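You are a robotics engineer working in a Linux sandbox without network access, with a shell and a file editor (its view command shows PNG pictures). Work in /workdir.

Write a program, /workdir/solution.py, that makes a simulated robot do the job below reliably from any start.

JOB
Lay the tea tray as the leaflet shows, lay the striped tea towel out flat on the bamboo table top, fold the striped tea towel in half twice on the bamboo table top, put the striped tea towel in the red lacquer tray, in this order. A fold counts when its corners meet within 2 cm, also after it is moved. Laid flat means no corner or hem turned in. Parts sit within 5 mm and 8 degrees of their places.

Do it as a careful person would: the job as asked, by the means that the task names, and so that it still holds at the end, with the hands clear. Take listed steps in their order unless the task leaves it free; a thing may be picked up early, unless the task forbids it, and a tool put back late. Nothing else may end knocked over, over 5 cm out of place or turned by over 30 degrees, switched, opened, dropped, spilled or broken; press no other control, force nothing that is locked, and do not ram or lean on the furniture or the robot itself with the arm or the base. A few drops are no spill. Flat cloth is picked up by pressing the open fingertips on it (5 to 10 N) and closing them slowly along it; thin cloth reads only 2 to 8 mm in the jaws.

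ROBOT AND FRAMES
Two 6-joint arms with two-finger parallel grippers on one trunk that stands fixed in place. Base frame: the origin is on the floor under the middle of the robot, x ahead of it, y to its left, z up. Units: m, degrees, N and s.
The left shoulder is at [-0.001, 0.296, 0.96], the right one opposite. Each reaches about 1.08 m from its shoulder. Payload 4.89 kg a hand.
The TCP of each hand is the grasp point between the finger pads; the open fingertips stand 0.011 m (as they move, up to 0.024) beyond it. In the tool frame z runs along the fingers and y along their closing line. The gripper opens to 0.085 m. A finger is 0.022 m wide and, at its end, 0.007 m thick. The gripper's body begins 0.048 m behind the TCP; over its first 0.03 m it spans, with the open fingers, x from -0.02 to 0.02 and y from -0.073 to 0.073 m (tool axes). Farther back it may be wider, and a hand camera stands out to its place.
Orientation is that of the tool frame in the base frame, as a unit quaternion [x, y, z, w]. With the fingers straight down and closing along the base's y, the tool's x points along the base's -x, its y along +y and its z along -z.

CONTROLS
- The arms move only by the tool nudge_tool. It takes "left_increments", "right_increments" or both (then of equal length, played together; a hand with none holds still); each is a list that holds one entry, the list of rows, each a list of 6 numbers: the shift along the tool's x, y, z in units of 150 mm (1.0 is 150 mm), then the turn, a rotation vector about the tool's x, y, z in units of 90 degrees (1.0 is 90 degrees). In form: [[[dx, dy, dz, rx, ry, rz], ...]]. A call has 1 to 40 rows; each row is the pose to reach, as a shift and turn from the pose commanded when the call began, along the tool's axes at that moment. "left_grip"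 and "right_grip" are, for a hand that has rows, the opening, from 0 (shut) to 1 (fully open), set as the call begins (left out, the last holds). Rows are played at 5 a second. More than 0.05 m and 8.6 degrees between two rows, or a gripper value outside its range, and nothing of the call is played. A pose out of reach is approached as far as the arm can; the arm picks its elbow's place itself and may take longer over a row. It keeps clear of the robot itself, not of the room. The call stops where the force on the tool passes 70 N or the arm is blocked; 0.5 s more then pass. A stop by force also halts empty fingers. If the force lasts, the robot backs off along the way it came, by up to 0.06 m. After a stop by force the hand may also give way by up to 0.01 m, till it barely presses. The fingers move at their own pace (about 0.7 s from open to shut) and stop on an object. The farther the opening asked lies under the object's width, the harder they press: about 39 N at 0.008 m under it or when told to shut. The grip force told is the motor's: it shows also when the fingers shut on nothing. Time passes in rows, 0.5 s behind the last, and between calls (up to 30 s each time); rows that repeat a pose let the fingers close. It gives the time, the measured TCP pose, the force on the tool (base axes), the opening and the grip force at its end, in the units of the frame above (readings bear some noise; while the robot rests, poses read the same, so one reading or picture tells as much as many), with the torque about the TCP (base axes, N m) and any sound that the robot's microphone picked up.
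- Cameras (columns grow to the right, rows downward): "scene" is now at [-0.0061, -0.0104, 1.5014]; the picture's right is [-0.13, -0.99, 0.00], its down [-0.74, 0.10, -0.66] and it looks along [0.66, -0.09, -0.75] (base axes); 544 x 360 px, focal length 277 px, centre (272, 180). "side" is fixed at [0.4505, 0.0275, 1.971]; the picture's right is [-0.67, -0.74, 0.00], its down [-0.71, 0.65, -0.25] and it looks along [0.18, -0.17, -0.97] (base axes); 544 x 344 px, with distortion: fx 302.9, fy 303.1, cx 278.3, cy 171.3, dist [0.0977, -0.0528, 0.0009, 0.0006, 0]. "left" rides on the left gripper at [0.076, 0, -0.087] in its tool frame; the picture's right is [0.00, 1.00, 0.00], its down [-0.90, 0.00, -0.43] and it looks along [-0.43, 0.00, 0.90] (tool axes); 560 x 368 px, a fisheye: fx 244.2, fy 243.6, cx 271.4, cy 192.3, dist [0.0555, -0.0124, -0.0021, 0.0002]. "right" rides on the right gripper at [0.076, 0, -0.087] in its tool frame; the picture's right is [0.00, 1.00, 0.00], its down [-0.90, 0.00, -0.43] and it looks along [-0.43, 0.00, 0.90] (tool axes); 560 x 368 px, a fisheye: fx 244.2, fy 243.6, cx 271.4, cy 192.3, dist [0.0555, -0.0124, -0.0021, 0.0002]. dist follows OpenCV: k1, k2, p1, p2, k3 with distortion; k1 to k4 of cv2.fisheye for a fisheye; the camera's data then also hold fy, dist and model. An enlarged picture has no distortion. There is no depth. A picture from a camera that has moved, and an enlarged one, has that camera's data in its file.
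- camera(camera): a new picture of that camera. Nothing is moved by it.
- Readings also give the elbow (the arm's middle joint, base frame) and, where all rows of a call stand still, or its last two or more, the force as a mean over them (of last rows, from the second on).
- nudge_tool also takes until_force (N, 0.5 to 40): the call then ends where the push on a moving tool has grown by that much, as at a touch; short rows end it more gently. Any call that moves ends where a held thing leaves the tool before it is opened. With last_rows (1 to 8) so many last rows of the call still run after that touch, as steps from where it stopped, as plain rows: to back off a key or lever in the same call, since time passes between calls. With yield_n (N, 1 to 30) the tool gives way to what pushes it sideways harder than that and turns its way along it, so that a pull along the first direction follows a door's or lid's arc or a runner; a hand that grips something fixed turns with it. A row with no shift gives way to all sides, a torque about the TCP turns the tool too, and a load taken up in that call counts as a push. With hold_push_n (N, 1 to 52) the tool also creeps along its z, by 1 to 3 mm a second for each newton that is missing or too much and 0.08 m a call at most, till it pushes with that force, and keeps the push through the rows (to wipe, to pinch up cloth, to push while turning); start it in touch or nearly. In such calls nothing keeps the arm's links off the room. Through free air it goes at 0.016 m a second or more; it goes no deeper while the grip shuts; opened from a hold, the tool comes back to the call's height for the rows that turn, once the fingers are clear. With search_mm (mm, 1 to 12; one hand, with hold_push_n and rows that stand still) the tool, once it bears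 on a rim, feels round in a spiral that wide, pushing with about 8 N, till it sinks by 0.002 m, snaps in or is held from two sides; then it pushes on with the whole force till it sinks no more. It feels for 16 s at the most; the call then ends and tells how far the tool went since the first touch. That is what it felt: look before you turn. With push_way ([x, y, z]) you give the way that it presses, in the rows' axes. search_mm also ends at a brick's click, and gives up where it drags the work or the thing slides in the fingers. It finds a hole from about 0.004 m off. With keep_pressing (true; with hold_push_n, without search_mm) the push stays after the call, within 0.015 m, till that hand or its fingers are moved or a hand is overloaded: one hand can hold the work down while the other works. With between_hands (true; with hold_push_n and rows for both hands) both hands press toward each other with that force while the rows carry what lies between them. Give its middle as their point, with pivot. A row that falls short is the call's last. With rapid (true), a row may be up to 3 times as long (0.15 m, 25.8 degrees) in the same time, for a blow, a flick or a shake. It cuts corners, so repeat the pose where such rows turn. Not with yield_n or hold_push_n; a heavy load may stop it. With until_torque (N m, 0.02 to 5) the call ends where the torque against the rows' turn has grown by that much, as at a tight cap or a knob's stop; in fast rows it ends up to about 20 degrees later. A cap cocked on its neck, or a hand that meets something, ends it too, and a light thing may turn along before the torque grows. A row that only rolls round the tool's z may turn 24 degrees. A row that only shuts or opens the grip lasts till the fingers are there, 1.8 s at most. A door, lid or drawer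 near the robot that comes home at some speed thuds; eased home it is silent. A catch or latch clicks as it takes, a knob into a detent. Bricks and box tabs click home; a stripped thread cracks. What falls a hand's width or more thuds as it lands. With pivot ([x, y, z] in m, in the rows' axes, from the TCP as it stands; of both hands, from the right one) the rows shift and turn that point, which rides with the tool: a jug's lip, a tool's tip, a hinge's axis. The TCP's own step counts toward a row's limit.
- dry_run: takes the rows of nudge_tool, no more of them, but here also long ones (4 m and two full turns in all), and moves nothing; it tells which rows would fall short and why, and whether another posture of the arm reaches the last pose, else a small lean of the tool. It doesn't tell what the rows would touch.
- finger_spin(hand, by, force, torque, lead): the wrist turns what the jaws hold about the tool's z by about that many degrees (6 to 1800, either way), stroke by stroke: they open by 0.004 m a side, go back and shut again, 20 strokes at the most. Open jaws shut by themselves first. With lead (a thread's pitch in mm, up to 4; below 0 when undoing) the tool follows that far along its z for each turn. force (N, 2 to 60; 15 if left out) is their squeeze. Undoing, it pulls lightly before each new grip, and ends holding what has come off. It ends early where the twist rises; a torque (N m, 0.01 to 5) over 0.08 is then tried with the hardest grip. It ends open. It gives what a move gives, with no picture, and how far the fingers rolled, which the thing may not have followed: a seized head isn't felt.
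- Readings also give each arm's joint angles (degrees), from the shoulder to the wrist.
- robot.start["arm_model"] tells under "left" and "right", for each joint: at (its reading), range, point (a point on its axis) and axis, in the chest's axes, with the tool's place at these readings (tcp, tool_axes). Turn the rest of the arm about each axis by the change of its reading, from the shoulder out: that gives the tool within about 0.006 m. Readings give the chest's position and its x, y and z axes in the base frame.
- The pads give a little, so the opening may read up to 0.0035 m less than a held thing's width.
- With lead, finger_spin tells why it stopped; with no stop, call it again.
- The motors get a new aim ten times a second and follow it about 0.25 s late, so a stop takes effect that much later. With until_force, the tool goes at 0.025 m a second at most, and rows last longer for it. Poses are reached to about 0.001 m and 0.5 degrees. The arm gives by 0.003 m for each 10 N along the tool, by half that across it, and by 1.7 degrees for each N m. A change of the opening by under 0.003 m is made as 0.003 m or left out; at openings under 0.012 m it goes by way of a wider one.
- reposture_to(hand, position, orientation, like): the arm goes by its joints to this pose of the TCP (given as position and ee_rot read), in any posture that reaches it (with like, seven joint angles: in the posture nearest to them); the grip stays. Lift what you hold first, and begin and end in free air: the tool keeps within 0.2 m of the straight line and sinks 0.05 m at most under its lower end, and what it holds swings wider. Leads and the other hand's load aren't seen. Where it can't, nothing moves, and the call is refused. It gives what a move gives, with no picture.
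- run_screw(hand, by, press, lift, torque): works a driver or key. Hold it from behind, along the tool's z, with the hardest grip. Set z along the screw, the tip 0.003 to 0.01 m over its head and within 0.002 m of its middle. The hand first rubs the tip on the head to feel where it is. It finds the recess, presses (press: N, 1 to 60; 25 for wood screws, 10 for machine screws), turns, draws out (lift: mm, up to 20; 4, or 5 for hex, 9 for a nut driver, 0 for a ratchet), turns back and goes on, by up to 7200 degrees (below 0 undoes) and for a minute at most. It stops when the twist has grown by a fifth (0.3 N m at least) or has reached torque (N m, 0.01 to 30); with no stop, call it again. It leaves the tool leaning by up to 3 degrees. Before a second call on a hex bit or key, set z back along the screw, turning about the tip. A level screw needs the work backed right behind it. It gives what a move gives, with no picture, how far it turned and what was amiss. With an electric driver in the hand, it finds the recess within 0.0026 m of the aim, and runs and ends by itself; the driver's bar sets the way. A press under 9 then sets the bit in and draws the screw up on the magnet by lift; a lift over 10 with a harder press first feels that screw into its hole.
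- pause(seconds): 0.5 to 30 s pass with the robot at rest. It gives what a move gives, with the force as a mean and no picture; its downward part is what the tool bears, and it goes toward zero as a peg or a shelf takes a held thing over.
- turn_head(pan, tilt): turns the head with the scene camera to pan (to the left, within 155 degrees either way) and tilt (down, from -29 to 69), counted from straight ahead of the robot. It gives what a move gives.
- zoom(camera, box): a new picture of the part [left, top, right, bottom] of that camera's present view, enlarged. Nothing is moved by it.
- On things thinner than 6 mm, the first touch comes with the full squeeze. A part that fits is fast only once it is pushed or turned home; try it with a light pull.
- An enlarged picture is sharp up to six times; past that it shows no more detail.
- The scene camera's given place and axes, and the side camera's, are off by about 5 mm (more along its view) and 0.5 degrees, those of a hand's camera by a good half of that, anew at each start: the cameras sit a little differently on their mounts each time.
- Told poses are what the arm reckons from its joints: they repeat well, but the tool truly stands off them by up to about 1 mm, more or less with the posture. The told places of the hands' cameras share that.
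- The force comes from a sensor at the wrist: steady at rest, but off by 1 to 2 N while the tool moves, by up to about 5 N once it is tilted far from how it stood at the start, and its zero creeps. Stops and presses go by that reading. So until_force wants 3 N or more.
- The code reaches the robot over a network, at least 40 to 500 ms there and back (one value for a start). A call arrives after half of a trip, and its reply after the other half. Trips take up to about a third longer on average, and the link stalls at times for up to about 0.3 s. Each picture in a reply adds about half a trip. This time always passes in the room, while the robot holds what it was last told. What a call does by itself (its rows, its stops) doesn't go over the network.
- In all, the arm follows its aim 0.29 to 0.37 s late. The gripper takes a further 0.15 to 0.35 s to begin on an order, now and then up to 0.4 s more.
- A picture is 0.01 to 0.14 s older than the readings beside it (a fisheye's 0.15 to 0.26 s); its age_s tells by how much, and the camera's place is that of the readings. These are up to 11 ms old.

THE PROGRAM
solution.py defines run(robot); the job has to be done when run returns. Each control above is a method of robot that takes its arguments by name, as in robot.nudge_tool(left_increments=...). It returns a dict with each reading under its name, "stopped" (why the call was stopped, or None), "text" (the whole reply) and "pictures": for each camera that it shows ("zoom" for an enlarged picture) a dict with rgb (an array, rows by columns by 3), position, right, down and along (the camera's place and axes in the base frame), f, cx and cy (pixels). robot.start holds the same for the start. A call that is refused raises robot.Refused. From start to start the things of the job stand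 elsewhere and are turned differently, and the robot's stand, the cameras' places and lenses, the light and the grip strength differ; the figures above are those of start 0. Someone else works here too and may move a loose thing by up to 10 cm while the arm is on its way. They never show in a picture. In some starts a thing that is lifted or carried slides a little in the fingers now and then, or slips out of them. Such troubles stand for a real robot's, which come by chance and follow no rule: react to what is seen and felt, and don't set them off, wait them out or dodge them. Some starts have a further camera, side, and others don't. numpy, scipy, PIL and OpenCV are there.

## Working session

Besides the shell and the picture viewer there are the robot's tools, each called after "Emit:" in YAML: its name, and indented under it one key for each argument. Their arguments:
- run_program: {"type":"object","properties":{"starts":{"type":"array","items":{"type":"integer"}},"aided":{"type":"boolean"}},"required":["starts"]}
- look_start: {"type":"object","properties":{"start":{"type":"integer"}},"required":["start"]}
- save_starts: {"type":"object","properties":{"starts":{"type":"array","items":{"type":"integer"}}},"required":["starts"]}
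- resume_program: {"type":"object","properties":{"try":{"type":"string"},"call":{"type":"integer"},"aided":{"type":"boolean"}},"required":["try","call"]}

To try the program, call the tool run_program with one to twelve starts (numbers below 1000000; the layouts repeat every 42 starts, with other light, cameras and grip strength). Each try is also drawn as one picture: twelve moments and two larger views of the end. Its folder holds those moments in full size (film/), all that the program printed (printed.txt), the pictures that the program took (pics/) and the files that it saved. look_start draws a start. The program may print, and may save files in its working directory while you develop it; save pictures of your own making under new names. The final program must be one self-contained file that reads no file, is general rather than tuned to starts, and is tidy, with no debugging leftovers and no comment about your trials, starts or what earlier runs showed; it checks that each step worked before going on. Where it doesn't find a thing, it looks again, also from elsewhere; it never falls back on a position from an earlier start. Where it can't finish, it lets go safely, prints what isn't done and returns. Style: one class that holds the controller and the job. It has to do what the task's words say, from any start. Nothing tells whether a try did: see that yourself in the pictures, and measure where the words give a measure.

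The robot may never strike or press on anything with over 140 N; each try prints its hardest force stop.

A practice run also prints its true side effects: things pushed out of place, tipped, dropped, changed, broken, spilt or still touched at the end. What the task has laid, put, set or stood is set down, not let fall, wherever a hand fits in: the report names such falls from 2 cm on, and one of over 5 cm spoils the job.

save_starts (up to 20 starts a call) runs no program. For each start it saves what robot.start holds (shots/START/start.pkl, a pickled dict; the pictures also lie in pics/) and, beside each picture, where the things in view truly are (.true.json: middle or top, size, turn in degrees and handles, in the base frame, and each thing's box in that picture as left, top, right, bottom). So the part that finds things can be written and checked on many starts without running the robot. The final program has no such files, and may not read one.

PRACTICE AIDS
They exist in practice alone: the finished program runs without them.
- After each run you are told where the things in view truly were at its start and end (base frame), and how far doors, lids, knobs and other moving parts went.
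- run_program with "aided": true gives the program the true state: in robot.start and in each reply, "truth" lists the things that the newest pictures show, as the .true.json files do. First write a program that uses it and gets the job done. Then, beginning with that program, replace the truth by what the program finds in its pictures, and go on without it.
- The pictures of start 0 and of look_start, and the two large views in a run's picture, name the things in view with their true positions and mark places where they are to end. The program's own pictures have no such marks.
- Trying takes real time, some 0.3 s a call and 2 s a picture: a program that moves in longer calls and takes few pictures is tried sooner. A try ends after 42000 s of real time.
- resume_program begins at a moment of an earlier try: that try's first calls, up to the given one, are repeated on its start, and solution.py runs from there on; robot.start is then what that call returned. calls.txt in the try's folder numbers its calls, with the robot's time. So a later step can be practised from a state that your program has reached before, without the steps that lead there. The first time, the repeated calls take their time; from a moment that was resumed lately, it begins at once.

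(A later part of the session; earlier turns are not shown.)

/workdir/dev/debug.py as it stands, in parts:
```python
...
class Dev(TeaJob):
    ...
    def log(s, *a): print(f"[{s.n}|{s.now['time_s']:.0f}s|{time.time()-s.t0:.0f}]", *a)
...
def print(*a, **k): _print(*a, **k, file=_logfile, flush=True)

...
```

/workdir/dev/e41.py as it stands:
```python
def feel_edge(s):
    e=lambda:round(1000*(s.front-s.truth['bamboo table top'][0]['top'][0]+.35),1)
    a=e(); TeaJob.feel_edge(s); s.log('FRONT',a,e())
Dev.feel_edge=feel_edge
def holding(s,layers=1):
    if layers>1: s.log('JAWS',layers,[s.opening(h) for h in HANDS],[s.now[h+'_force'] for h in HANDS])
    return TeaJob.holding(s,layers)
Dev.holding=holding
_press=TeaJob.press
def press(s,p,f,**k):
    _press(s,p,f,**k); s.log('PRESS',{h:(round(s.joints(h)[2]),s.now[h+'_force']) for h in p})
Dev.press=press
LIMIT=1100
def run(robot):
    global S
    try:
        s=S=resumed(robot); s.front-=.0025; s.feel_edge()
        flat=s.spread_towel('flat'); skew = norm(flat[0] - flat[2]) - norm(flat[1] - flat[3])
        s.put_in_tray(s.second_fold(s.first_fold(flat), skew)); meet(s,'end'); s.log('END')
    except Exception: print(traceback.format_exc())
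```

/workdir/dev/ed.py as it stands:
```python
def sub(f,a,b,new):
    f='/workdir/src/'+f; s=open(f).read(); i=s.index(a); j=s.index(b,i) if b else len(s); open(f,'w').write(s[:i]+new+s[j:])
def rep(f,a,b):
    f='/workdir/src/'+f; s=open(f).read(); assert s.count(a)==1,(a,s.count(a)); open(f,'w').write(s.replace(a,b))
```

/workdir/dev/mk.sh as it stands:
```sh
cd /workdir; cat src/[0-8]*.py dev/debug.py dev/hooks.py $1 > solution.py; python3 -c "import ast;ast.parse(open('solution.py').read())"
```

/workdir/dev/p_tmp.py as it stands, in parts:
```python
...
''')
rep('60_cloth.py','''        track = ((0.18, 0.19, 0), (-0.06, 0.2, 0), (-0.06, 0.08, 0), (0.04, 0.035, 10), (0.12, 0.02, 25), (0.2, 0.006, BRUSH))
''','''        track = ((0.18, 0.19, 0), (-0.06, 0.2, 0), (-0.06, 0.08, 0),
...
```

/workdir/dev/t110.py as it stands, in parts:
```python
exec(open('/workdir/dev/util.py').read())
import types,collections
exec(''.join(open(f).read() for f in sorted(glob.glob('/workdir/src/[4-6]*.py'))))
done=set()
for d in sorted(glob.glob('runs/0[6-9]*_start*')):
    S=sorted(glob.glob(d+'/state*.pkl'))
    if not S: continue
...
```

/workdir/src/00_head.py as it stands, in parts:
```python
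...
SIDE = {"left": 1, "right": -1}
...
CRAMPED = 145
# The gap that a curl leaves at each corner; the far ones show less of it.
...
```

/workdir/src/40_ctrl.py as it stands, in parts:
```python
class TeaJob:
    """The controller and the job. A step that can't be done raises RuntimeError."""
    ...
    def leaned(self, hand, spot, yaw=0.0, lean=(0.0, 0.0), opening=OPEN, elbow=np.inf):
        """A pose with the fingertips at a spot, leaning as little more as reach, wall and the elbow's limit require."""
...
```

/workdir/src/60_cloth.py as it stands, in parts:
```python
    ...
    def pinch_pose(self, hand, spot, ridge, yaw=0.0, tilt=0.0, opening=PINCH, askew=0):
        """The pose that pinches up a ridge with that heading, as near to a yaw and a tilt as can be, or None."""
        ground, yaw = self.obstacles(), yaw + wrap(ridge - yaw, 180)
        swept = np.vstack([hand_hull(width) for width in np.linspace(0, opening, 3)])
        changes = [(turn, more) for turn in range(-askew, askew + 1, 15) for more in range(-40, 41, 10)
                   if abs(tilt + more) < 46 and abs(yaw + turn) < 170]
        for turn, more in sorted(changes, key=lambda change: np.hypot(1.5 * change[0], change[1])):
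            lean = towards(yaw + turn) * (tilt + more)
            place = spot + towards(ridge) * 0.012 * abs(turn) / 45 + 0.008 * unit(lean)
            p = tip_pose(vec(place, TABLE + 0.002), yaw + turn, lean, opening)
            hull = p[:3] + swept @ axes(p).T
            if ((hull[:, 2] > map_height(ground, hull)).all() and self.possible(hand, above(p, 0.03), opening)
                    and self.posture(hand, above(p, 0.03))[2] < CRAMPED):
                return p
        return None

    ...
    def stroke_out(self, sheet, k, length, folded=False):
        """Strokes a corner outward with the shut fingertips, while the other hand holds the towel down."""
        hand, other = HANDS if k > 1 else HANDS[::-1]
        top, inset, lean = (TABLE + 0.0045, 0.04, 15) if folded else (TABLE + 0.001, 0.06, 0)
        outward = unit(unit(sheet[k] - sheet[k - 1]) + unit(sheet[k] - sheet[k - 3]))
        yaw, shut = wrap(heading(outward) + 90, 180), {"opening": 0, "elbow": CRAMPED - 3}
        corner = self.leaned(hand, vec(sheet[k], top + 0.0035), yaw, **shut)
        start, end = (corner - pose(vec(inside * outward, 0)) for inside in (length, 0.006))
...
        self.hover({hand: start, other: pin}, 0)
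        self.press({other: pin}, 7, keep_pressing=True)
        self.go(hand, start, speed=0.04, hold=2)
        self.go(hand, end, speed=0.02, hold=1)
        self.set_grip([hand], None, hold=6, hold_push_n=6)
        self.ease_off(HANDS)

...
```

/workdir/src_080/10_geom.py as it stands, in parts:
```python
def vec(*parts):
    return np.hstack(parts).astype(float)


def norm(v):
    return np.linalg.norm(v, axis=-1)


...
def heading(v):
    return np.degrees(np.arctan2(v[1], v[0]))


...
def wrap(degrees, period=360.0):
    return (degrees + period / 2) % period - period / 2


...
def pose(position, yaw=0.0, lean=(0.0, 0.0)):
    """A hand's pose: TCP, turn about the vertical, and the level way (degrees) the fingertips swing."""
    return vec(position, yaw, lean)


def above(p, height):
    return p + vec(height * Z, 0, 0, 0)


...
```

```bash
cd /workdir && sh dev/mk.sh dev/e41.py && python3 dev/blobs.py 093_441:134
```

```text
(no output)
```

Emit:
resume_program:
  try: "093_start441"
  call: 134
  aided: true

```text
start 441: the program ran to its end; ended at 639 s after 148 calls; force stops 0; side effects: none; picture: runs/095_start441/film.png
truly, at the start (base frame, m): clay teapot middle [0.506, -0.584, 0.767], turned -85.0 degrees; teapot lid middle [0.388, -0.628, 0.754], turned -165.0 degrees; small tea cup middle [0.395, -0.541, 0.756], turned -163.0 degrees; small tea cup middle [0.419, -0.425, 0.756], turned 107.0 degrees; small tea cup middle [0.521, -0.302, 0.756], turned -112.0 degrees; striped tea towel middle [0.554, -0.164, 0.76], its own corners [[0.585, -0.063, 0.741], [0.518, -0.161, 0.741], [0.548, -0.278, 0.741], [0.66, -0.086, 0.741]], 23% lying open; bamboo table top top [0.684, -0.22, 0.74], turned -90.0 degrees;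 towel tray top [0.555, 0.069, 0.744], turned -98.0 degrees; red lacquer tray middle [0.555, 0.069, 0.749], turned -98.0 degrees; tea tray middle [0.634, -0.535, 0.751], turned -90.0 degrees
truly, at the end (base frame, m): clay teapot middle [0.634, -0.594, 0.785], turned -90.0 degrees; teapot lid middle [0.634, -0.594, 0.82], turned -165.0 degrees; small tea cup middle [0.66, -0.488, 0.774], turned -163.0 degrees; small tea cup middle [0.6, -0.52, 0.774], turned 108.0 degrees; small tea cup middle [0.6, -0.457, 0.774], turned -98.0 degrees; striped tea towel middle [0.566, 0.07, 0.748], its own corners [[0.643, 0.15, 0.75], [0.647, 0.143, 0.748], [0.644, 0.14, 0.746], [0.642, 0.142, 0.745]], 26% lying open; bamboo table top top [0.684, -0.22, 0.74], turned -90.0 degrees; towel tray top [0.555, 0.069, 0.744], turned -98.0 degrees; red lacquer tray middle [0.555, 0.069, 0.749], turned -98.0 degrees
```

```bash
cd /workdir && python3 dev/f5.py 095; grep -h "FRONT\|PRESS\|JAWS\|MEET\|STOP\|SHORT" runs/095_start441/log.txt | cut -c1-170; ls -d runs/094* 2>/dev/null
```

```text
441: flat@142 s s flat@163 h5 h6 h7 q10 s q8 q8 q9 q9 q11 **END@282 673s**
     
[139|293s|9] FRONT 1.0 -0.5
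[147|315s|26] PRESS {'left': (56, [-0.7, 1.3, 7.0])}
[155|335s|61] PRESS {'right': (142, [0.2, 1.7, 21.6])}
[168|368s|102] PRESS {'left': (85, [-0.7, 2.4, 8.5]), 'right': (129, [-1.4, 0.2, 8.2])}
[185|411s|206] PRESS {'left': (73, [-1.2, 2.8, 9.5])}
[195|438s|245] PRESS {'left': (83, [0.9, 2.6, 9.0])}
[211|473s|313] JAWS 2 [0.0025, 0.0019] [[-2.0, -5.7, -0.9], [0.6, 6.6, -0.3]]
[223|502s|385] PRESS {'right': (138, [-1.5, -0.2, 7.8])}
[235|532s|449] PRESS {'left': (72, [-1.7, 2.5, 9.0])}
[237|539s|481] STOP stopped in row 11 (left hand): the held thing left the tool; the commanded pose is now the measured one
[245|558s|499] PRESS {'left': (68, [-1.2, 2.6, 9.0])}
[255|583s|539] PRESS {'left': (81, [-1.1, 2.5, 9.2])}
[272|617s|595] JAWS 4 [0.0043, 0.0849] [[-0.2, -1.5, 2.1], [0.0, 0.4, -0.4]]
[282|639s|673] MEET end [8, 11, 9, 5, 6, 3]
```

```bash
cd /workdir && cat src/*.py > solution.py && python3 -c "import ast;ast.parse(open('solution.py').read())" && awk 'length>125{print FNR": "length}' solution.py; diff solution_080.py solution.py; python3 -m pyflakes solution.py 2>/dev/null | head; grep -n "open(\|pickle\|truth" solution.py
```

```text
29c29,30
< # where it is held; low: how far down on it the fingers come; play: the room it has in its seat.
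---
> # where it is held; low: how far down on it the fingers come; play: the room it has in its seat;
> # drift: how far it comes to stand off the aim, the way the fingers lean; bottom: as ring, for a cup's inner bottom.
32c33
<                "low": 0.013, "play": 0.004},
---
>                "low": 0.013, "play": 0.004, "drift": 0.0016},
34c35
<             "low": 0.015, "play": 0.002},
---
>             "low": 0.015, "play": 0.002, "drift": 0},
36c37
<             "low": 0.013, "play": 0.003},
---
>             "low": 0.013, "play": 0.003, "drift": 0, "bottom": (0.0113, 0.0077)},
56c57
< # With the elbow bent more than this, fingertips that shut along the table chatter hard against it.
---
> # With the elbow bent more than this, fingertips that press on the table chatter hard against it.
68a70,71
> # How wide the jaws are for that, how near they pass the table's edge, and how far the arm gives at a light touch.
> SCOOP_OPENING, EDGE_GAP, TOUCH_GIVE = 0.066, 0.002, 0.0007
490,493c493,497
< def find_knob(pic, foot, reach):
<     """The exact place of the lid's foot, by the round edges of its knob, or None."""
<     step, top = 0.0004, foot + 0.0265 * Z
<     points = grid(top, 0.026, step, top[2])
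---
> def circle_votes(pic, middle, radius, width, faint):
>     """Points round a middle, and how clearly a level circle shows round each, be it lighter or darker inside.
>     So many percent of the picture's edges count as faint."""
>     step = 0.0004
>     points = grid(middle, 0.026, step, middle[2])
497,499c501,503
<     edges /= np.abs(edges) + np.percentile(np.abs(edges), 85) + 1e-12
<     x, y = np.mgrid[-25:26, -25:26] * step
<     band = np.abs(np.hypot(x, y) - 0.0062) < 0.0017
---
>     edges /= np.abs(edges) + np.percentile(np.abs(edges), faint) + 1e-12
>     x, y = np.mgrid[-30:31, -30:31] * step
>     band = np.abs(np.hypot(x, y) - radius) < width
501c505,511
<     votes = cv2.filter2D(edges.real, -1, kernel.real) + cv2.filter2D(edges.imag, -1, kernel.imag)
---
>     return points, cv2.filter2D(edges.real, -1, kernel.real) + cv2.filter2D(edges.imag, -1, kernel.imag)
> 
> 
> def find_knob(pic, foot, reach):
>     """The exact place of the lid's foot, by the round edges of its knob, or None."""
>     top = foot + 0.0265 * Z
>     points, votes = circle_votes(pic, top, 0.0062, 0.0017, 85)
505a516,523
> def cup_leans(pic, foot):
>     """Tells whether the bottom inside a cup lies off the middle of its rim."""
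>     radius, height = PARTS["cup"]["bottom"]
>     points, votes = circle_votes(pic, foot + height * Z, radius, 0.0005, 50)
>     off = norm(points[..., :2] - foot[:2])
>     return votes[off < 0.0015].max() <= 0.6 * votes[off < 0.008].max()
> 
> 
853,854c871,872
<     def leaned(self, hand, spot, yaw=0.0, lean=(0.0, 0.0), opening=OPEN):
<         """A pose with the fingertips at a spot, leaning as little more as reach and wall require."""
---
>     def leaned(self, hand, spot, yaw=0.0, lean=(0.0, 0.0), opening=OPEN, elbow=np.inf):
>         """A pose with the fingertips at a spot, leaning as little more as reach, wall and the elbow's limit require."""
859c877
<             if self.possible(hand, p, opening):
---
>             if self.possible(hand, p, opening) and self.posture(hand, p)[2] < elbow:
979c997,998
<             fitted = tray is not None and fit_mount([self.view_tray(tray, yaw) for yaw in (-75, 0, 75)], tray)
---
>             views = ((0, 0.35), (-75, 0.15), (0, 0.15), (75, 0.15))
>             fitted = tray is not None and fit_mount([self.view_tray(tray, *view) for view in views], tray)
990c1009
<     def view_tray(self, tray, yaw):
---
>     def view_tray(self, tray, yaw, height=0.15):
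992c1011
<         self.travel({"right": self.leaned("right", spot + vec(0.03 * towards(yaw), 0.15), yaw)}, grip=OPEN)
---
>         self.travel({"right": self.leaned("right", spot + vec(0.03 * towards(yaw), height), yaw)}, grip=OPEN)
1052,1053c1071
<             astray = len(self.seated) == len(PLACES) and self.loose_parts(wide)
<             if misses or astray or rough is None or tray_shift(rough, self.tray) > 0.009:
---
>             if misses or len(self.seated) == len(PLACES) or rough is None or tray_shift(rough, self.tray) > 0.009:
1099c1117,1118
<         """A loose part for a place: its foot, its spout's heading if it has one, and the things round it."""
---
>         """A loose part for a place: its foot, its spout's heading if it has one, and the things round it.
>         A cup that leans on the tray can't be measured exactly, but it has to go before another one comes."""
1103c1122,1124
<         for rough in sorted(loose, key=lambda foot: norm(foot[:2] - self.tray[:2])) + [self.place(slot)]:
---
>         loose.sort(key=lambda foot: norm(foot[:2] - self.tray[:2]))
>         loose.insert(0 if attempt and kind == "cup" else len(loose), self.place(slot))
>         for rough in loose:
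1107a1129,1130
>             if foot is None and kind == "cup" and self.over_tea_tray(rough):
>                 foot = next((p for k, p in self.loose_parts(near) if k == kind and norm(p - rough) < 0.025), None)
1131c1154
<         if foot is None or norm(foot - place) > play:
---
>         if foot is None or norm(foot - place) > play or kind == "cup" and cup_leans(pic, foot):
1189a1213
>         put = put - pose(vec(PARTS[kind]["drift"] * unit(put[4:]), 0))
1242,1243c1266,1268
<         """Lowers the part into its seat; if it has slid in the fingers and won't sink, feels for the deepest spot."""
<         aims = [put + pose(vec(side * PARTS[kind]["play"] * towards(put[3]), 0)) for side in (0, 1, -1, 2, -2)]
---
>         """Lowers the part into its seat; if it won't sink, feels round for the deepest spot."""
>         aims = [put + pose(PARTS[kind]["play"] * rot(Z, put[3]) @ (ahead, aside, 0))
>                 for ahead, aside in ((0, 0), (1, 0), (-1, 0), (0, 1), (0, -1), (2, 0), (-2, 0))]
1600c1625,1626
<         corner = self.leaned(hand, vec(sheet[k], top + 0.0035), wrap(heading(outward) + 90, 180), opening=0)
---
>         yaw, shut = wrap(heading(outward) + 90, 180), {"opening": 0, "elbow": CRAMPED - 3}
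>         corner = self.leaned(hand, vec(sheet[k], top + 0.0035), yaw, **shut)
1602c1628
<         pin = self.leaned(other, vec(sheet[k - 2] + inset * outward, top), -60 * SIDE[other], lean * outward, 0)
---
>         pin = self.leaned(other, vec(sheet[k - 2] + inset * outward, top), -60 * SIDE[other], lean * outward, **shut)
1679c1705
<                 poses.append(p + pose((self.front - 0.002 - lowest[:, 0].max()) * X))
---
>                 poses.append(p + pose((self.front - EDGE_GAP - lowest[:, 0].max()) * X))
1683a1710,1720
>     def feel_edge(self):
>         """Corrects the place of the table's front edge by a light touch, since the fingers must pass close by it."""
>         self.rest("right")
>         beside = self.scoop_poses("left", SCOOP_OPENING, self.lane + 0.1, *SCOOP["left"])[3]
>         self.travel({"left": beside - pose(0.008 * X)}, TABLE + 0.1, grip=SCOOP_OPENING)
>         touched = self.go("left", beside + pose(0.012 * X), speed=0.004, until_force=3.5)
>         error = (self.at("left") - beside)[0] - EDGE_GAP - TOUCH_GIVE
>         self.go("left", beside - pose(0.008 * X), speed=0.05)
>         if touched and abs(error) < 0.007:
>             self.front += error
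> 
1704c1741
<             if self.scoop({h: (corner[1], *SCOOP[h]) for h, corner in corners.items()}, 0.066, layers=2):
---
>             if self.scoop({h: (corner[1], *SCOOP[h]) for h, corner in corners.items()}, SCOOP_OPENING, layers=2):
1735c1772
<         for sheet in self.turn_to_edge(sheet, QUARTERED, 1, self.lane):
---
>         for attempt, sheet in enumerate(self.turn_to_edge(sheet, QUARTERED, 1, self.lane)):
1738c1775,1776
<             if self.scoop({"left": (sheet[3, 1], -45, 40, 1)}, OPEN, layers=4):
---
>             deeper = 0.009 if attempt else 0.004
>             if self.scoop({"left": (sheet[3, 1] - deeper, -45, 40, 1)}, OPEN, layers=4):
1741c1779
<         yaw, goal = self.at("left")[3], vec(middle, TABLE) + rot(Z, turn) @ (0.05, 0.068, 0.013)
---
>         yaw, goal = self.at("left")[3], vec(middle, TABLE) + rot(Z, turn) @ (0.05, 0.068 - deeper, 0.013)
1769a1808
>         self.feel_edge()
413:    """Where a part stands that is seen at a foot on the table, if in truth it stands that much higher."""
713:def lies_open(view):
1498:        ends = edge_ends(view, -X if drawn or turn_over else X) if lies_open(view) else None
```

```bash
cd /workdir && python3 - <<'EOF'
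exec(open('dev/ed.py').read())
rep('00_head.py','CRAMPED = 145','CRAMPED = {"pinch": 145, "stroke": 142, "pin": 135}')
rep('60_cloth.py','above(p, 0.03))[2] < CRAMPED)','above(p, 0.03))[2] < CRAMPED["pinch"])')
sub('60_cloth.py','        yaw, shut = wrap(heading(outward)','        self.hover({hand: start, other: pin}, 0)','''        yaw = wrap(heading(outward) + 90, 180)
        corner = self.leaned(hand, vec(sheet[k], top + 0.0035), yaw, opening=0, elbow=CRAMPED["stroke"])
        start, end = (corner - pose(vec(inside * outward, 0)) for inside in (length, 0.006))
        pin = self.leaned(other, vec(sheet[k - 2] + inset * outward, top), -60 * SIDE[other], lean * outward,
                          opening=0, elbow=CRAMPED["pin"])
''')
EOF
sed -n '/def stroke_out/,/ease_off/p' src/60_cloth.py; sed -i 's/0, 142)/0, 135)/' dev/t110.py; python3 dev/t110.py | grep -v slide | cut -c1-300
cat > dev/t111.py <<'EOF'
exec(open('/workdir/dev/util.py').read())
exec(''.join(open(f).read() for f in sorted(glob.glob('/workdir/src/[4-6]*.py'))))
import re,ast
class Done(Exception): pass
def hover(self,poses,opening): raise Done(poses)
TeaJob.hover=hover; import collections; c=collections.Counter()
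for d in sorted(glob.glob('runs/0[6-9]*_start*')):
    S=sorted(glob.glob(d+'/state*.pkl'))
    if not S or d[5:8]<'074': continue
    st=pickle.load(open(S[0],'rb'))
    if st.get('lane') is None: continue
    s=TeaJob.__new__(TeaJob); s.__dict__.update(st)
    for l in open(d+'/log.txt'):
        if '] stroke_out [' not in l: continue
        sheet,k,length=ast.literal_eval(l[l.index('stroke_out')+11:l.index(' ->')])[:3]; folded=length==.052 and k==2
        try: s.stroke_out(np.array(sheet),k,length,folded)
        except Done as e:
            P=e.args[0]; c[round(s.front*20-.68)/20+.034,folded,k,round(norm(P['right'][4:])/5)*5]+=1
        except RuntimeError as e: c['NO',d,k]+=1
for k in sorted(c,key=str): print(k,c[k])
EOF
python3 dev/t111.py
```

```text
    def stroke_out(self, sheet, k, length, folded=False):
        """Strokes a corner outward with the shut fingertips, while the other hand holds the towel down."""
        hand, other = HANDS if k > 1 else HANDS[::-1]
        top, inset, lean = (TABLE + 0.0045, 0.04, 15) if folded else (TABLE + 0.001, 0.06, 0)
        outward = unit(unit(sheet[k] - sheet[k - 1]) + unit(sheet[k] - sheet[k - 3]))
        yaw = wrap(heading(outward) + 90, 180)
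        corner = self.leaned(hand, vec(sheet[k], top + 0.0035), yaw, opening=0, elbow=CRAMPED["stroke"])
        start, end = (corner - pose(vec(inside * outward, 0)) for inside in (length, 0.006))
        pin = self.leaned(other, vec(sheet[k - 2] + inset * outward, top), -60 * SIDE[other], lean * outward,
                          opening=0, elbow=CRAMPED["pin"])
        self.hover({hand: start, other: pin}, 0)
        self.press({other: pin}, 7, keep_pressing=True)
        self.go(hand, start, speed=0.04, hold=2)
        self.go(hand, end, speed=0.02, hold=1)
        self.set_grip([hand], None, hold=6, hold_push_n=6)
        self.ease_off(HANDS)
0.433 -0.59 []
0.483 -0.64 [(2, [4.0, -2.0], 29, [0.0, 0.0], 122)]
0.433 -0.69 [(0, [-5.0, -1.0], 139, [0.0, 0.0], 41), (2, [0.0, 0.0], 36, [0.0, -5.0], 134)]
0.385 -0.64 [(0, [-10.0, -3.0], 141, [0.0, 0.0], 63), (2, [0.0, 0.0], 60, [-9.0, -3.0], 133), (0, [-5.0, -1.0], 141, [0.0, 0.0], 57), (2, [0.0, 0.0], 53, [-5.0, -2.0], 133)]
0.533 -0.69 [(0, [0.0, 0.0], 127, [12.0, -9.0], 29), (2, [13.0, -8.0], 21, [0.0, 0.0], 120), (0, [0.0, 0.0], 123, [17.0, -11.0], 29), (2, [21.0, -13.0], 32, [0.0, 0.0], 116)]
0.535 -0.64 [(0, [0.0, 0.0], 126, [4.0, -3.0], 23), (2, [9.0, -5.0], 27, [0.0, 0.0], 117), (0, [0.0, 0.0], 122, [9.0, -5.0], 24), (2, [13.0, -7.0], 27, [0.0, 0.0], 113)]
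0.433 -0.64 [(0, [0.0, -5.0], 141, [0.0, 0.0], 48)]
0.333 -0.69 [(0, [-25.0, -3.0], 139, [0.0, 0.0], 63), (2, [0.0, 0.0], 61, [-24.0, -6.0], 132), (0, [-20.0, -2.0], 139, [0.0, 0.0], 57), (2, [0.0, 0.0], 56, [-20.0, -4.0], 132)]
0.485 -0.59 []
0.383 -0.59 [(0, [-9.0, -4.0], 139, [0.0, 0.0], 70), (2, [0.0, 0.0], 67, [-4.0, -2.0], 134), (0, [0.0, -5.0], 141, [0.0, 0.0], 65)]Traceback (most recent call last):
  File "/workdir/dev/t111.py", line 15, in <module>
    sheet,k,length=ast.literal_eval(l[l.index('stroke_out')+11:l.index(' ->')])[:3]; folded=length==.052 and k==2
                   ~~~~~~~~~~~~~~~~^^^^^^^^^^^^^^^^^^^^^^^^^^^^^^^^^^^^^^^^^^^^
    return _convert(node_or_string)
    return list(map(_convert, node.elts))
    return _convert_signed_num(node)
    return _convert_num(node)
    _raise_malformed_node(node)
    ~~~~~~~~~~~~~~~~~~~~~^^^^^^
    raise ValueError(msg + f': {node!r}')
ValueError: malformed node or string on line 1: <ast.Call object at 0x7f1f0e49db90>
```

```bash
cd /workdir && sed -i 's/ast.literal_eval(l\[/eval(l[/' dev/t111.py && python3 dev/t111.py
```

```text
(0.33399999999999996, False, np.int64(0), 20) 4
(0.33399999999999996, False, np.int64(1), 0) 3
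(0.33399999999999996, False, np.int64(2), 20) 4
(0.33399999999999996, False, np.int64(3), 0) 1
(0.33399999999999996, True, 2, 10) 4
(0.384, False, np.int64(0), 5) 1
(0.384, False, np.int64(1), 0) 1
(0.384, False, np.int64(3), 0) 2
(0.384, True, 2, 15) 4
(0.43400000000000005, False, np.int64(0), 0) 4
(0.43400000000000005, False, np.int64(1), 0) 6
(0.43400000000000005, False, np.int64(2), 0) 6
(0.43400000000000005, False, np.int64(3), 0) 9
(0.43400000000000005, True, 2, 15) 24
(0.484, False, np.int64(0), 0) 1
(0.484, False, np.int64(2), 0) 1
(0.484, False, np.int64(3), 0) 1
(0.484, True, 2, 15) 3
(0.534, False, np.int64(0), 0) 1
(0.534, False, np.int64(1), 0) 1
(0.534, False, np.int64(2), 0) 2
(0.534, False, np.int64(3), 0) 3
(0.534, True, 2, 15) 6
```

```bash
cd /workdir && cat src/*.py > solution.py && python3 -c "
import importlib.util as u
s=u.spec_from_file_location('s','solution.py'); m=u.module_from_spec(s); s.loader.exec_module(m); print('ok',m.CRAMPED)" && awk 'length>125{print FNR": "length}' solution.py; rm -rf __pycache__ src_096; cp -r src src_096; cp solution.py solution_096.py
```

```text
ok {'pinch': 145, 'stroke': 142, 'pin': 135}
```

Emit:
run_program:
  starts: [609,591,612,593,605,615,621,624,627,629,602,597]

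```text
start 609: the program ran to its end; ended at 1888 s after 726 calls; force stops 1, the hardest at 70 N; side effects: none; picture: runs/096_start609/film.png
truly, at the start (base frame, m): clay teapot middle [0.506, -0.584, 0.767], turned -85.0 degrees; teapot lid middle [0.388, -0.628, 0.754], turned -165.0 degrees; small tea cup middle [0.395, -0.541, 0.756], turned -163.0 degrees; small tea cup middle [0.419, -0.425, 0.756], turned 107.0 degrees; small tea cup middle [0.521, -0.302, 0.756], turned -112.0 degrees; striped tea towel middle [0.554, -0.164, 0.76], its own corners [[0.585, -0.063, 0.741], [0.518, -0.161, 0.741], [0.548, -0.278, 0.741], [0.66, -0.086, 0.741]], 23% lying open; bamboo table top top [0.684, -0.22, 0.74], turned -90.0 degrees; towel tray top [0.555, 0.069, 0.744], turned -98.0 degrees; red lacquer tray middle [0.555, 0.069, 0.749], turned -98.0 degrees; tea tray middle [0.634, -0.535, 0.751], turned -90.0 degrees
truly, at the end (base frame, m): clay teapot middle [0.634, -0.593, 0.785], turned -90.0 degrees; teapot lid middle [0.635, -0.593, 0.82], turned -166.0 degrees; small tea cup middle [0.66, -0.487, 0.774], turned -163.0 degrees; small tea cup middle [0.6, -0.518, 0.774], turned 107.0 degrees; small tea cup middle [0.602, -0.456, 0.774], turned -83.0 degrees; striped tea towel middle [0.567, 0.072, 0.749], its own corners [[0.649, 0.14, 0.748], [0.647, 0.138, 0.746], [0.646, 0.149, 0.752], [0.648, 0.146, 0.751]], 26% lying open; bamboo table top top [0.684, -0.22, 0.74], turned -90.0 degrees; towel tray top [0.555, 0.069, 0.744], turned -98.0 degrees; red lacquer tray middle [0.555, 0.069, 0.749], turned -98.0 degrees; tea tray middle [0.634, -0.535, 0.751], turned -90.0 degrees
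Taking the towel anew: the fold came out uneven.
Taking the towel anew: the towel's edge lies where the hands can't get at it.
Taking the towel anew: the towel's edge lies where the hands can't get at it.

start 591: the program ran to its end; ended at 656 s after 278 calls; force stops 0; side effects: none; picture: runs/096_start591/film.png
truly, at the start (base frame, m): clay teapot middle [0.504, -0.56, 0.767], turned -89.0 degrees; teapot lid middle [0.438, -0.346, 0.754], turned 131.0 degrees; small tea cup middle [0.512, -0.445, 0.756], turned 67.0 degrees; small tea cup middle [0.432, -0.44, 0.756], turned -9.0 degrees; small tea cup middle [0.501, -0.226, 0.756], turned 33.0 degrees; striped tea towel middle [0.705, -0.121, 0.763], its own corners [[0.72, -0.003, 0.741], [0.67, -0.123, 0.741], [0.677, -0.247, 0.741], [0.837, -0.104, 0.741]], 26% lying open; bamboo table top top [0.734, -0.17, 0.74], turned -90.0 degrees; towel tray top [0.545, 0.129, 0.744], turned -88.0 degrees; red lacquer tray middle [0.545, 0.129, 0.749], turned -88.0 degrees; tea tray middle [0.684, -0.485, 0.751], turned -90.0 degrees
truly, at the end (base frame, m): clay teapot middle [0.685, -0.543, 0.785], turned -90.0 degrees; teapot lid middle [0.685, -0.543, 0.82], turned 132.0 degrees; small tea cup middle [0.71, -0.438, 0.774], turned 67.0 degrees; small tea cup middle [0.651, -0.469, 0.774], turned -9.0 degrees; small tea cup middle [0.65, -0.405, 0.774], turned 33.0 degrees; striped tea towel middle [0.544, 0.13, 0.748], its own corners [[0.611, 0.209, 0.745], [0.605, 0.212, 0.748], [0.618, 0.216, 0.749], [0.609, 0.217, 0.751]], 27% lying open; bamboo table top top [0.734, -0.17, 0.74], turned -90.0 degrees; towel tray top [0.545, 0.129, 0.744], turned -88.0 degrees; red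 lacquer tray middle [0.545, 0.129, 0.749], turned -88.0 degrees; tea tray middle [0.684, -0.485, 0.751], turned -90.0 degrees

start 612: the program ran to its end; ended at 1007 s after 410 calls; force stops 0; side effects: none; picture: runs/096_start612/film.png
truly, at the start (base frame, m): clay teapot middle [0.55, -0.48, 0.767], turned -93.0 degrees; teapot lid middle [0.537, -0.194, 0.754], turned 132.0 degrees; small tea cup middle [0.469, -0.513, 0.756], turned -104.0 degrees; small tea cup middle [0.427, -0.385, 0.756], turned 93.0 degrees; small tea cup middle [0.537, -0.365, 0.756], turned 121.0 degrees; striped tea towel middle [0.709, -0.128, 0.763], its own corners [[0.733, -0.017, 0.741], [0.678, -0.126, 0.741], [0.695, -0.248, 0.741], [0.827, -0.088, 0.77]], 24% lying open; towel tray top [0.529, 0.182, 0.744], turned -87.0 degrees; red lacquer tray middle [0.529, 0.182, 0.749], turned -87.0 degrees; tea tray middle [0.684, -0.435, 0.751], turned -90.0 degrees
truly, at the end (base frame, m): clay teapot middle [0.686, -0.492, 0.785], turned -90.0 degrees; teapot lid middle [0.687, -0.492, 0.82], turned 132.0 degrees; small tea cup middle [0.652, -0.419, 0.774], turned -43.0 degrees; small tea cup middle [0.652, -0.355, 0.774], turned 93.0 degrees; small tea cup middle [0.71, -0.388, 0.774], turned 121.0 degrees; striped tea towel middle [0.538, 0.185, 0.748], its own corners [[0.6, 0.268, 0.745], [0.602, 0.271, 0.75], [0.603, 0.277, 0.753], [0.599, 0.273, 0.759]], 26% lying open; bamboo table top top [0.734, -0.12, 0.74], turned -90.0 degrees; towel tray top [0.528, 0.185, 0.744], turned -88.0 degrees; red lacquer tray middle [0.528, 0.185, 0.749], turned -88.0 degrees; tea tray middle [0.684, -0.435, 0.751], turned -90.0 degrees

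start 593: the program ran to its end; ended at 969 s after 389 calls; force stops 0; side effects: none; picture: runs/096_start593/film.png
truly, at the start (base frame, m): clay teapot middle [0.679, -0.547, 0.767], turned 61.0 degrees; teapot lid middle [0.572, -0.613, 0.754], turned 145.0 degrees; small tea cup middle [0.552, -0.524, 0.756], turned 69.0 degrees; small tea cup middle [0.609, -0.358, 0.756], turned 66.0 degrees; small tea cup middle [0.712, -0.301, 0.756], turned 77.0 degrees; striped tea towel middle [0.787, -0.189, 0.76], its own corners [[0.755, -0.068, 0.741], [0.753, -0.191, 0.741], [0.815, -0.295, 0.741], [0.907, -0.181, 0.741]], 24% lying open; bamboo table top top [0.884, -0.22, 0.74], turned -90.0 degrees; towel tray top [0.781, 0.077, 0.744], turned -109.0 degrees; red lacquer tray middle [0.781, 0.077, 0.749], turned -109.0 degrees; tea tray middle [0.834, -0.535, 0.751], turned -90.0 degrees
truly, at the end (base frame, m): clay teapot middle [0.833, -0.594, 0.785], turned -90.0 degrees; teapot lid middle [0.833, -0.594, 0.82], turned 145.0 degrees; small tea cup middle [0.801, -0.518, 0.774], turned 68.0 degrees; small tea cup middle [0.801, -0.455, 0.774], turned 66.0 degrees; small tea cup middle [0.86, -0.488, 0.774], turned 78.0 degrees; striped tea towel middle [0.787, 0.071, 0.748], its own corners [[0.877, 0.132, 0.745], [0.874, 0.134, 0.751], [0.881, 0.129, 0.752], [0.875, 0.131, 0.753]], 26% lying open; bamboo table top top [0.884, -0.22, 0.74], turned -90.0 degrees; towel tray top [0.781, 0.077, 0.744], turned -109.0 degrees; red lacquer tray middle [0.781, 0.077, 0.749], turned -109.0 degrees; tea tray middle [0.834, -0.534, 0.751], turned -90.0 degrees

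start 605: the program ran to its end; ended at 1548 s after 552 calls; force stops 0; side effects: none; picture: runs/096_start605/film.png
truly, at the start (base frame, m): clay teapot middle [0.679, -0.556, 0.767], turned -101.0 degrees; teapot lid middle [0.583, -0.567, 0.754], turned 85.0 degrees; small tea cup middle [0.581, -0.428, 0.756], turned 78.0 degrees; small tea cup middle [0.705, -0.418, 0.756], turned 106.0 degrees; small tea cup middle [0.616, -0.323, 0.756], turned -90.0 degrees; striped tea towel middle [0.746, -0.121, 0.76], its own corners [[0.762, -0.004, 0.741], [0.703, -0.107, 0.742], [0.754, -0.238, 0.741], [0.842, -0.033, 0.76]], 23% lying open; bamboo table top top [0.884, -0.17, 0.74], turned -90.0 degrees; towel tray top [0.793, 0.146, 0.744], turned -102.0 degrees; red lacquer tray middle [0.793, 0.146, 0.749], turned -102.0 degrees
truly, at the end (base frame, m): clay teapot middle [0.834, -0.543, 0.785], turned -90.0 degrees; teapot lid middle [0.835, -0.543, 0.82], turned 85.0 degrees; small tea cup middle [0.801, -0.468, 0.774], turned 79.0 degrees; small tea cup middle [0.86, -0.437, 0.774], turned 107.0 degrees; small tea cup middle [0.802, -0.406, 0.774], turned -91.0 degrees; striped tea towel middle [0.8, 0.145, 0.749], its own corners [[0.885, 0.215, 0.75], [0.879, 0.213, 0.748], [0.883, 0.214, 0.759], [0.884, 0.215, 0.752]], 26% lying open; bamboo table top top [0.884, -0.17, 0.74], turned -90.0 degrees; towel tray top [0.793, 0.146, 0.744], turned -102.0 degrees; red lacquer tray middle [0.793, 0.146, 0.749], turned -102.0 degrees; tea tray middle [0.834, -0.485, 0.751], turned -90.0 degrees

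start 615: the program ran to its end; ended at 1182 s after 411 calls; force stops 0; side effects: none; picture: runs/096_start615/film.png
truly, at the start (base frame, m): clay teapot middle [0.587, -0.589, 0.767], turned -121.0 degrees; teapot lid middle [0.465, -0.662, 0.754], turned -166.0 degrees; small tea cup middle [0.48, -0.55, 0.756], turned 99.0 degrees; small tea cup middle [0.543, -0.259, 0.756], turned 128.0 degrees; small tea cup middle [0.591, -0.427, 0.756], turned 79.0 degrees; striped tea towel middle [0.683, -0.184, 0.76], its own corners [[0.679, -0.062, 0.741], [0.641, -0.175, 0.741], [0.681, -0.297, 0.741], [0.739, -0.103, 0.761]], 25% lying open; bamboo table top top [0.784, -0.22, 0.74], turned -90.0 degrees; towel tray top [0.666, 0.101, 0.744], turned -99.0 degrees; red lacquer tray middle [0.666, 0.101, 0.749], turned -99.0 degrees
truly, at the end (base frame, m): clay teapot middle [0.735, -0.594, 0.785], turned -90.0 degrees; teapot lid middle [0.736, -0.593, 0.82], turned -166.0 degrees; small tea cup middle [0.701, -0.519, 0.774], turned 98.0 degrees; small tea cup middle [0.701, -0.455, 0.774], turned 129.0 degrees; small tea cup middle [0.76, -0.489, 0.774], turned 79.0 degrees; striped tea towel middle [0.676, 0.096, 0.749], its own corners [[0.758, 0.162, 0.748], [0.757, 0.165, 0.751], [0.762, 0.169, 0.753], [0.756, 0.172, 0.755]], 26% lying open; bamboo table top top [0.784, -0.22, 0.74], turned -90.0 degrees; towel tray top [0.666, 0.101, 0.744], turned -99.0 degrees; red lacquer tray middle [0.666, 0.101, 0.749], turned -99.0 degrees; tea tray middle [0.734, -0.535, 0.751], turned -90.0 degrees
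Taking the towel anew: the fold came out uneven.

start 621: the program ran to its end; ended at 717 s after 270 calls; force stops 0; side effects: none; picture: runs/096_start621/film.png
truly, at the start (base frame, m): clay teapot middle [0.575, -0.416, 0.767], turned -96.0 degrees; teapot lid middle [0.528, -0.527, 0.754], turned -13.0 degrees; small tea cup middle [0.513, -0.237, 0.756], turned 57.0 degrees; small tea cup middle [0.489, -0.426, 0.756], turned -74.0 degrees; small tea cup middle [0.483, -0.349, 0.756], turned 67.0 degrees; striped tea towel middle [0.67, -0.127, 0.762], its own corners [[0.662, -0.013, 0.741], [0.631, -0.125, 0.742], [0.685, -0.247, 0.741], [0.766, -0.053, 0.768]], 22% lying open; bamboo table top top [0.784, -0.12, 0.74], turned -90.0 degrees; towel tray top [0.705, 0.17, 0.744], turned -99.0 degrees; red lacquer tray middle [0.705, 0.17, 0.749], turned -99.0 degrees; tea tray middle [0.734, -0.435, 0.751], turned -90.0 degrees
truly, at the end (base frame, m): clay teapot middle [0.735, -0.493, 0.785], turned -91.0 degrees; teapot lid middle [0.736, -0.494, 0.82], turned -13.0 degrees; small tea cup middle [0.699, -0.356, 0.774], turned 68.0 degrees; small tea cup middle [0.76, -0.387, 0.774], turned -73.0 degrees; small tea cup middle [0.7, -0.417, 0.774], turned 65.0 degrees; striped tea towel middle [0.711, 0.17, 0.748], its own corners [[0.794, 0.236, 0.745], [0.791, 0.238, 0.746], [0.798, 0.243, 0.747], [0.79, 0.244, 0.75]], 26% lying open; bamboo table top top [0.784, -0.12, 0.74], turned -90.0 degrees; towel tray top [0.705, 0.17, 0.744], turned -99.0 degrees; tea tray middle [0.734, -0.435, 0.751], turned -90.0 degrees; red lacquer tray middle [0.705, 0.17, 0.749], turned -99.0 degrees

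start 624: the program ran to its end; ended at 759 s after 295 calls; force stops 0; side effects: none; picture: runs/096_start624/film.png
truly, at the start (base frame, m): clay teapot middle [0.606, -0.445, 0.767], turned -86.0 degrees; teapot lid middle [0.52, -0.474, 0.754], turned -17.0 degrees; small tea cup middle [0.612, -0.247, 0.756], turned -32.0 degrees; small tea cup middle [0.49, -0.253, 0.756], turned 13.0 degrees; small tea cup middle [0.485, -0.341, 0.756], turned 14.0 degrees; striped tea towel middle [0.719, -0.082, 0.76], its own corners [[0.685, 0.031, 0.741], [0.681, -0.092, 0.741], [0.76, -0.182, 0.741], [0.805, 0.017, 0.767]], 22% lying open; bamboo table top top [0.784, -0.12, 0.74], turned -90.0 degrees; towel tray top [0.628, 0.187, 0.744], turned -110.0 degrees; red lacquer tray middle [0.628, 0.187, 0.749], turned -110.0 degrees; tea tray middle [0.734, -0.435, 0.751], turned -90.0 degrees
truly, at the end (base frame, m): clay teapot middle [0.734, -0.493, 0.785], turned -90.0 degrees; teapot lid middle [0.733, -0.493, 0.82], turned -17.0 degrees; small tea cup middle [0.759, -0.387, 0.774], turned -32.0 degrees; small tea cup middle [0.699, -0.357, 0.774], turned 13.0 degrees; small tea cup middle [0.699, -0.419, 0.774], turned 14.0 degrees; striped tea towel middle [0.632, 0.188, 0.748], its own corners [[0.729, 0.243, 0.753], [0.729, 0.243, 0.748], [0.729, 0.236, 0.747], [0.723, 0.235, 0.745]], 27% lying open; bamboo table top top [0.784, -0.12, 0.74], turned -90.0 degrees; towel tray top [0.628, 0.187, 0.744], turned -110.0 degrees; red lacquer tray middle [0.628, 0.187, 0.749], turned -110.0 degrees; tea tray middle [0.734, -0.435, 0.751], turned -90.0 degrees

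start 627: the program ran to its end; ended at 1751 s after 692 calls; force stops 0; side effects: none; picture: runs/096_start627/film.png
truly, at the start (base frame, m): clay teapot middle [0.581, -0.488, 0.767], turned -89.0 degrees; teapot lid middle [0.605, -0.357, 0.754], turned -28.0 degrees; small tea cup middle [0.491, -0.484, 0.756], turned -74.0 degrees; small tea cup middle [0.611, -0.261, 0.756], turned -79.0 degrees; small tea cup middle [0.518, -0.335, 0.756], turned -84.0 degrees; striped tea towel middle [0.715, -0.179, 0.759], its own corners [[0.722, -0.057, 0.741], [0.677, -0.17, 0.741], [0.723, -0.294, 0.741], [0.836, -0.11, 0.741]], 30% lying open; bamboo table top top [0.784, -0.12, 0.74], turned -90.0 degrees; towel tray top [0.622, 0.151, 0.744], turned -84.0 degrees; red lacquer tray middle [0.622, 0.151, 0.749], turned -84.0 degrees; tea tray middle [0.734, -0.435, 0.751], turned -90.0 degrees
truly, at the end (base frame, m): clay teapot middle [0.733, -0.493, 0.785], turned -90.0 degrees; teapot lid middle [0.734, -0.494, 0.82], turned -28.0 degrees; small tea cup middle [0.703, -0.357, 0.774], turned -74.0 degrees; small tea cup middle [0.759, -0.386, 0.774], turned -78.0 degrees; small tea cup middle [0.7, -0.416, 0.774], turned -84.0 degrees; striped tea towel middle [0.623, 0.154, 0.749], its own corners [[0.679, 0.247, 0.756], [0.677, 0.248, 0.755], [0.688, 0.245, 0.747], [0.683, 0.24, 0.745]], 26% lying open; bamboo table top top [0.784, -0.12, 0.74], turned -90.0 degrees; towel tray top [0.622, 0.151, 0.744], turned -84.0 degrees; red lacquer tray middle [0.622, 0.151, 0.749], turned -84.0 degrees; tea tray middle [0.734, -0.435, 0.751], turned -90.0 degrees
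Taking the towel anew: the towel's end could not be taken at the table's edge.

start 629: the program ran to its end; ended at 818 s after 314 calls; force stops 0; side effects: none; picture: runs/096_start629/film.png
truly, at the start (base frame, m): clay teapot middle [0.598, -0.486, 0.767], turned -97.0 degrees; teapot lid middle [0.496, -0.497, 0.754], turned -162.0 degrees; small tea cup middle [0.5, -0.414, 0.756], turned -24.0 degrees; small tea cup middle [0.503, -0.223, 0.756], turned 54.0 degrees; small tea cup middle [0.622, -0.264, 0.756], turned 29.0 degrees; striped tea towel middle [0.651, -0.118, 0.762], its own corners [[0.641, -0.006, 0.741], [0.617, -0.126, 0.741], [0.66, -0.231, 0.741], [0.68, -0.058, 0.767]], 21% lying open; bamboo table top top [0.784, -0.12, 0.74], turned -90.0 degrees; towel tray top [0.688, 0.178, 0.744], turned -70.0 degrees; red lacquer tray middle [0.688, 0.178, 0.749], turned -70.0 degrees
truly, at the end (base frame, m): clay teapot middle [0.734, -0.494, 0.785], turned -90.0 degrees; teapot lid middle [0.736, -0.493, 0.82], turned -162.0 degrees; small tea cup middle [0.701, -0.417, 0.774], turned -24.0 degrees; small tea cup middle [0.702, -0.357, 0.774], turned 53.0 degrees; small tea cup middle [0.761, -0.387, 0.774], turned 29.0 degrees; striped tea towel middle [0.693, 0.179, 0.749], its own corners [[0.726, 0.278, 0.745], [0.721, 0.279, 0.751], [0.726, 0.286, 0.754], [0.723, 0.284, 0.755]], 27% lying open; bamboo table top top [0.784, -0.12, 0.74], turned -90.0 degrees; towel tray top [0.688, 0.178, 0.744], turned -70.0 degrees; red lacquer tray middle [0.688, 0.178, 0.749], turned -70.0 degrees; tea tray middle [0.734, -0.435, 0.751], turned -90.0 degrees

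start 602: the program ran to its end; ended at 770 s after 266 calls; force stops 0; side effects: none; picture: runs/096_start602/film.png
truly, at the start (base frame, m): clay teapot middle [0.64, -0.559, 0.767], turned -88.0 degrees; teapot lid middle [0.525, -0.536, 0.754], turned -85.0 degrees; small tea cup middle [0.596, -0.406, 0.756], turned -86.0 degrees; small tea cup middle [0.602, -0.247, 0.756], turned 7.0 degrees; small tea cup middle [0.749, -0.318, 0.756], turned -84.0 degrees; striped tea towel middle [0.713, -0.175, 0.761], its own corners [[0.707, -0.059, 0.741], [0.666, -0.169, 0.742], [0.731, -0.289, 0.741], [0.844, -0.13, 0.759]], 26% lying open; bamboo table top top [0.834, -0.17, 0.74], turned -90.0 degrees; towel tray top [0.759, 0.112, 0.744], turned -93.0 degrees; red lacquer tray middle [0.759, 0.112, 0.749], turned -93.0 degrees
truly, at the end (base frame, m): clay teapot middle [0.783, -0.542, 0.785], turned -91.0 degrees; teapot lid middle [0.782, -0.542, 0.82], turned -85.0 degrees; small tea cup middle [0.751, -0.467, 0.774], turned -86.0 degrees; small tea cup middle [0.75, -0.406, 0.774], turned 7.0 degrees; small tea cup middle [0.809, -0.438, 0.774], turned -84.0 degrees; striped tea towel middle [0.764, 0.113, 0.748], its own corners [[0.839, 0.189, 0.745], [0.836, 0.191, 0.746], [0.841, 0.194, 0.747], [0.834, 0.193, 0.75]], 27% lying open; bamboo table top top [0.834, -0.17, 0.74], turned -90.0 degrees; towel tray top [0.759, 0.112, 0.744], turned -93.0 degrees; tea tray middle [0.784, -0.485, 0.751], turned -90.0 degrees; red lacquer tray middle [0.759, 0.112, 0.749], turned -93.0 degrees

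start 597: the program ran to its end; ended at 1562 s after 597 calls; force stops 0; side effects: none; picture: runs/096_start597/film.png
truly, at the start (base frame, m): clay teapot middle [0.602, -0.446, 0.767], turned -84.0 degrees; teapot lid middle [0.516, -0.447, 0.754], turned -68.0 degrees; small tea cup middle [0.49, -0.362, 0.756], turned -81.0 degrees; small tea cup middle [0.643, -0.216, 0.756], turned 89.0 degrees; small tea cup middle [0.526, -0.222, 0.756], turned -35.0 degrees; striped tea towel middle [0.667, -0.064, 0.761], its own corners [[0.662, 0.049, 0.741], [0.632, -0.071, 0.741], [0.688, -0.179, 0.741], [0.764, 0.015, 0.774]], 23% lying open; bamboo table top top [0.784, -0.12, 0.74], turned -90.0 degrees; towel tray top [0.696, 0.198, 0.744], turned -98.0 degrees; red lacquer tray middle [0.696, 0.198, 0.749], turned -98.0 degrees; tea tray middle [0.734, -0.435, 0.751], turned -90.0 degrees
truly, at the end (base frame, m): clay teapot middle [0.734, -0.493, 0.785], turned -90.0 degrees; teapot lid middle [0.733, -0.493, 0.82], turned -68.0 degrees; small tea cup middle [0.701, -0.418, 0.774], turned -81.0 degrees; small tea cup middle [0.759, -0.386, 0.774], turned 87.0 degrees; small tea cup middle [0.7, -0.355, 0.774], turned -35.0 degrees; striped tea towel middle [0.702, 0.196, 0.749], its own corners [[0.785, 0.267, 0.747], [0.78, 0.264, 0.745], [0.778, 0.273, 0.756], [0.778, 0.278, 0.748]], 26% lying open; bamboo table top top [0.784, -0.12, 0.74], turned -90.0 degrees; towel tray top [0.696, 0.198, 0.744], turned -98.0 degrees; red lacquer tray middle [0.696, 0.198, 0.749], turned -98.0 degrees; tea tray middle [0.734, -0.435, 0.751], turned -90.0 degrees
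Taking the towel anew: the towel came to lie untidily in the tray.
```

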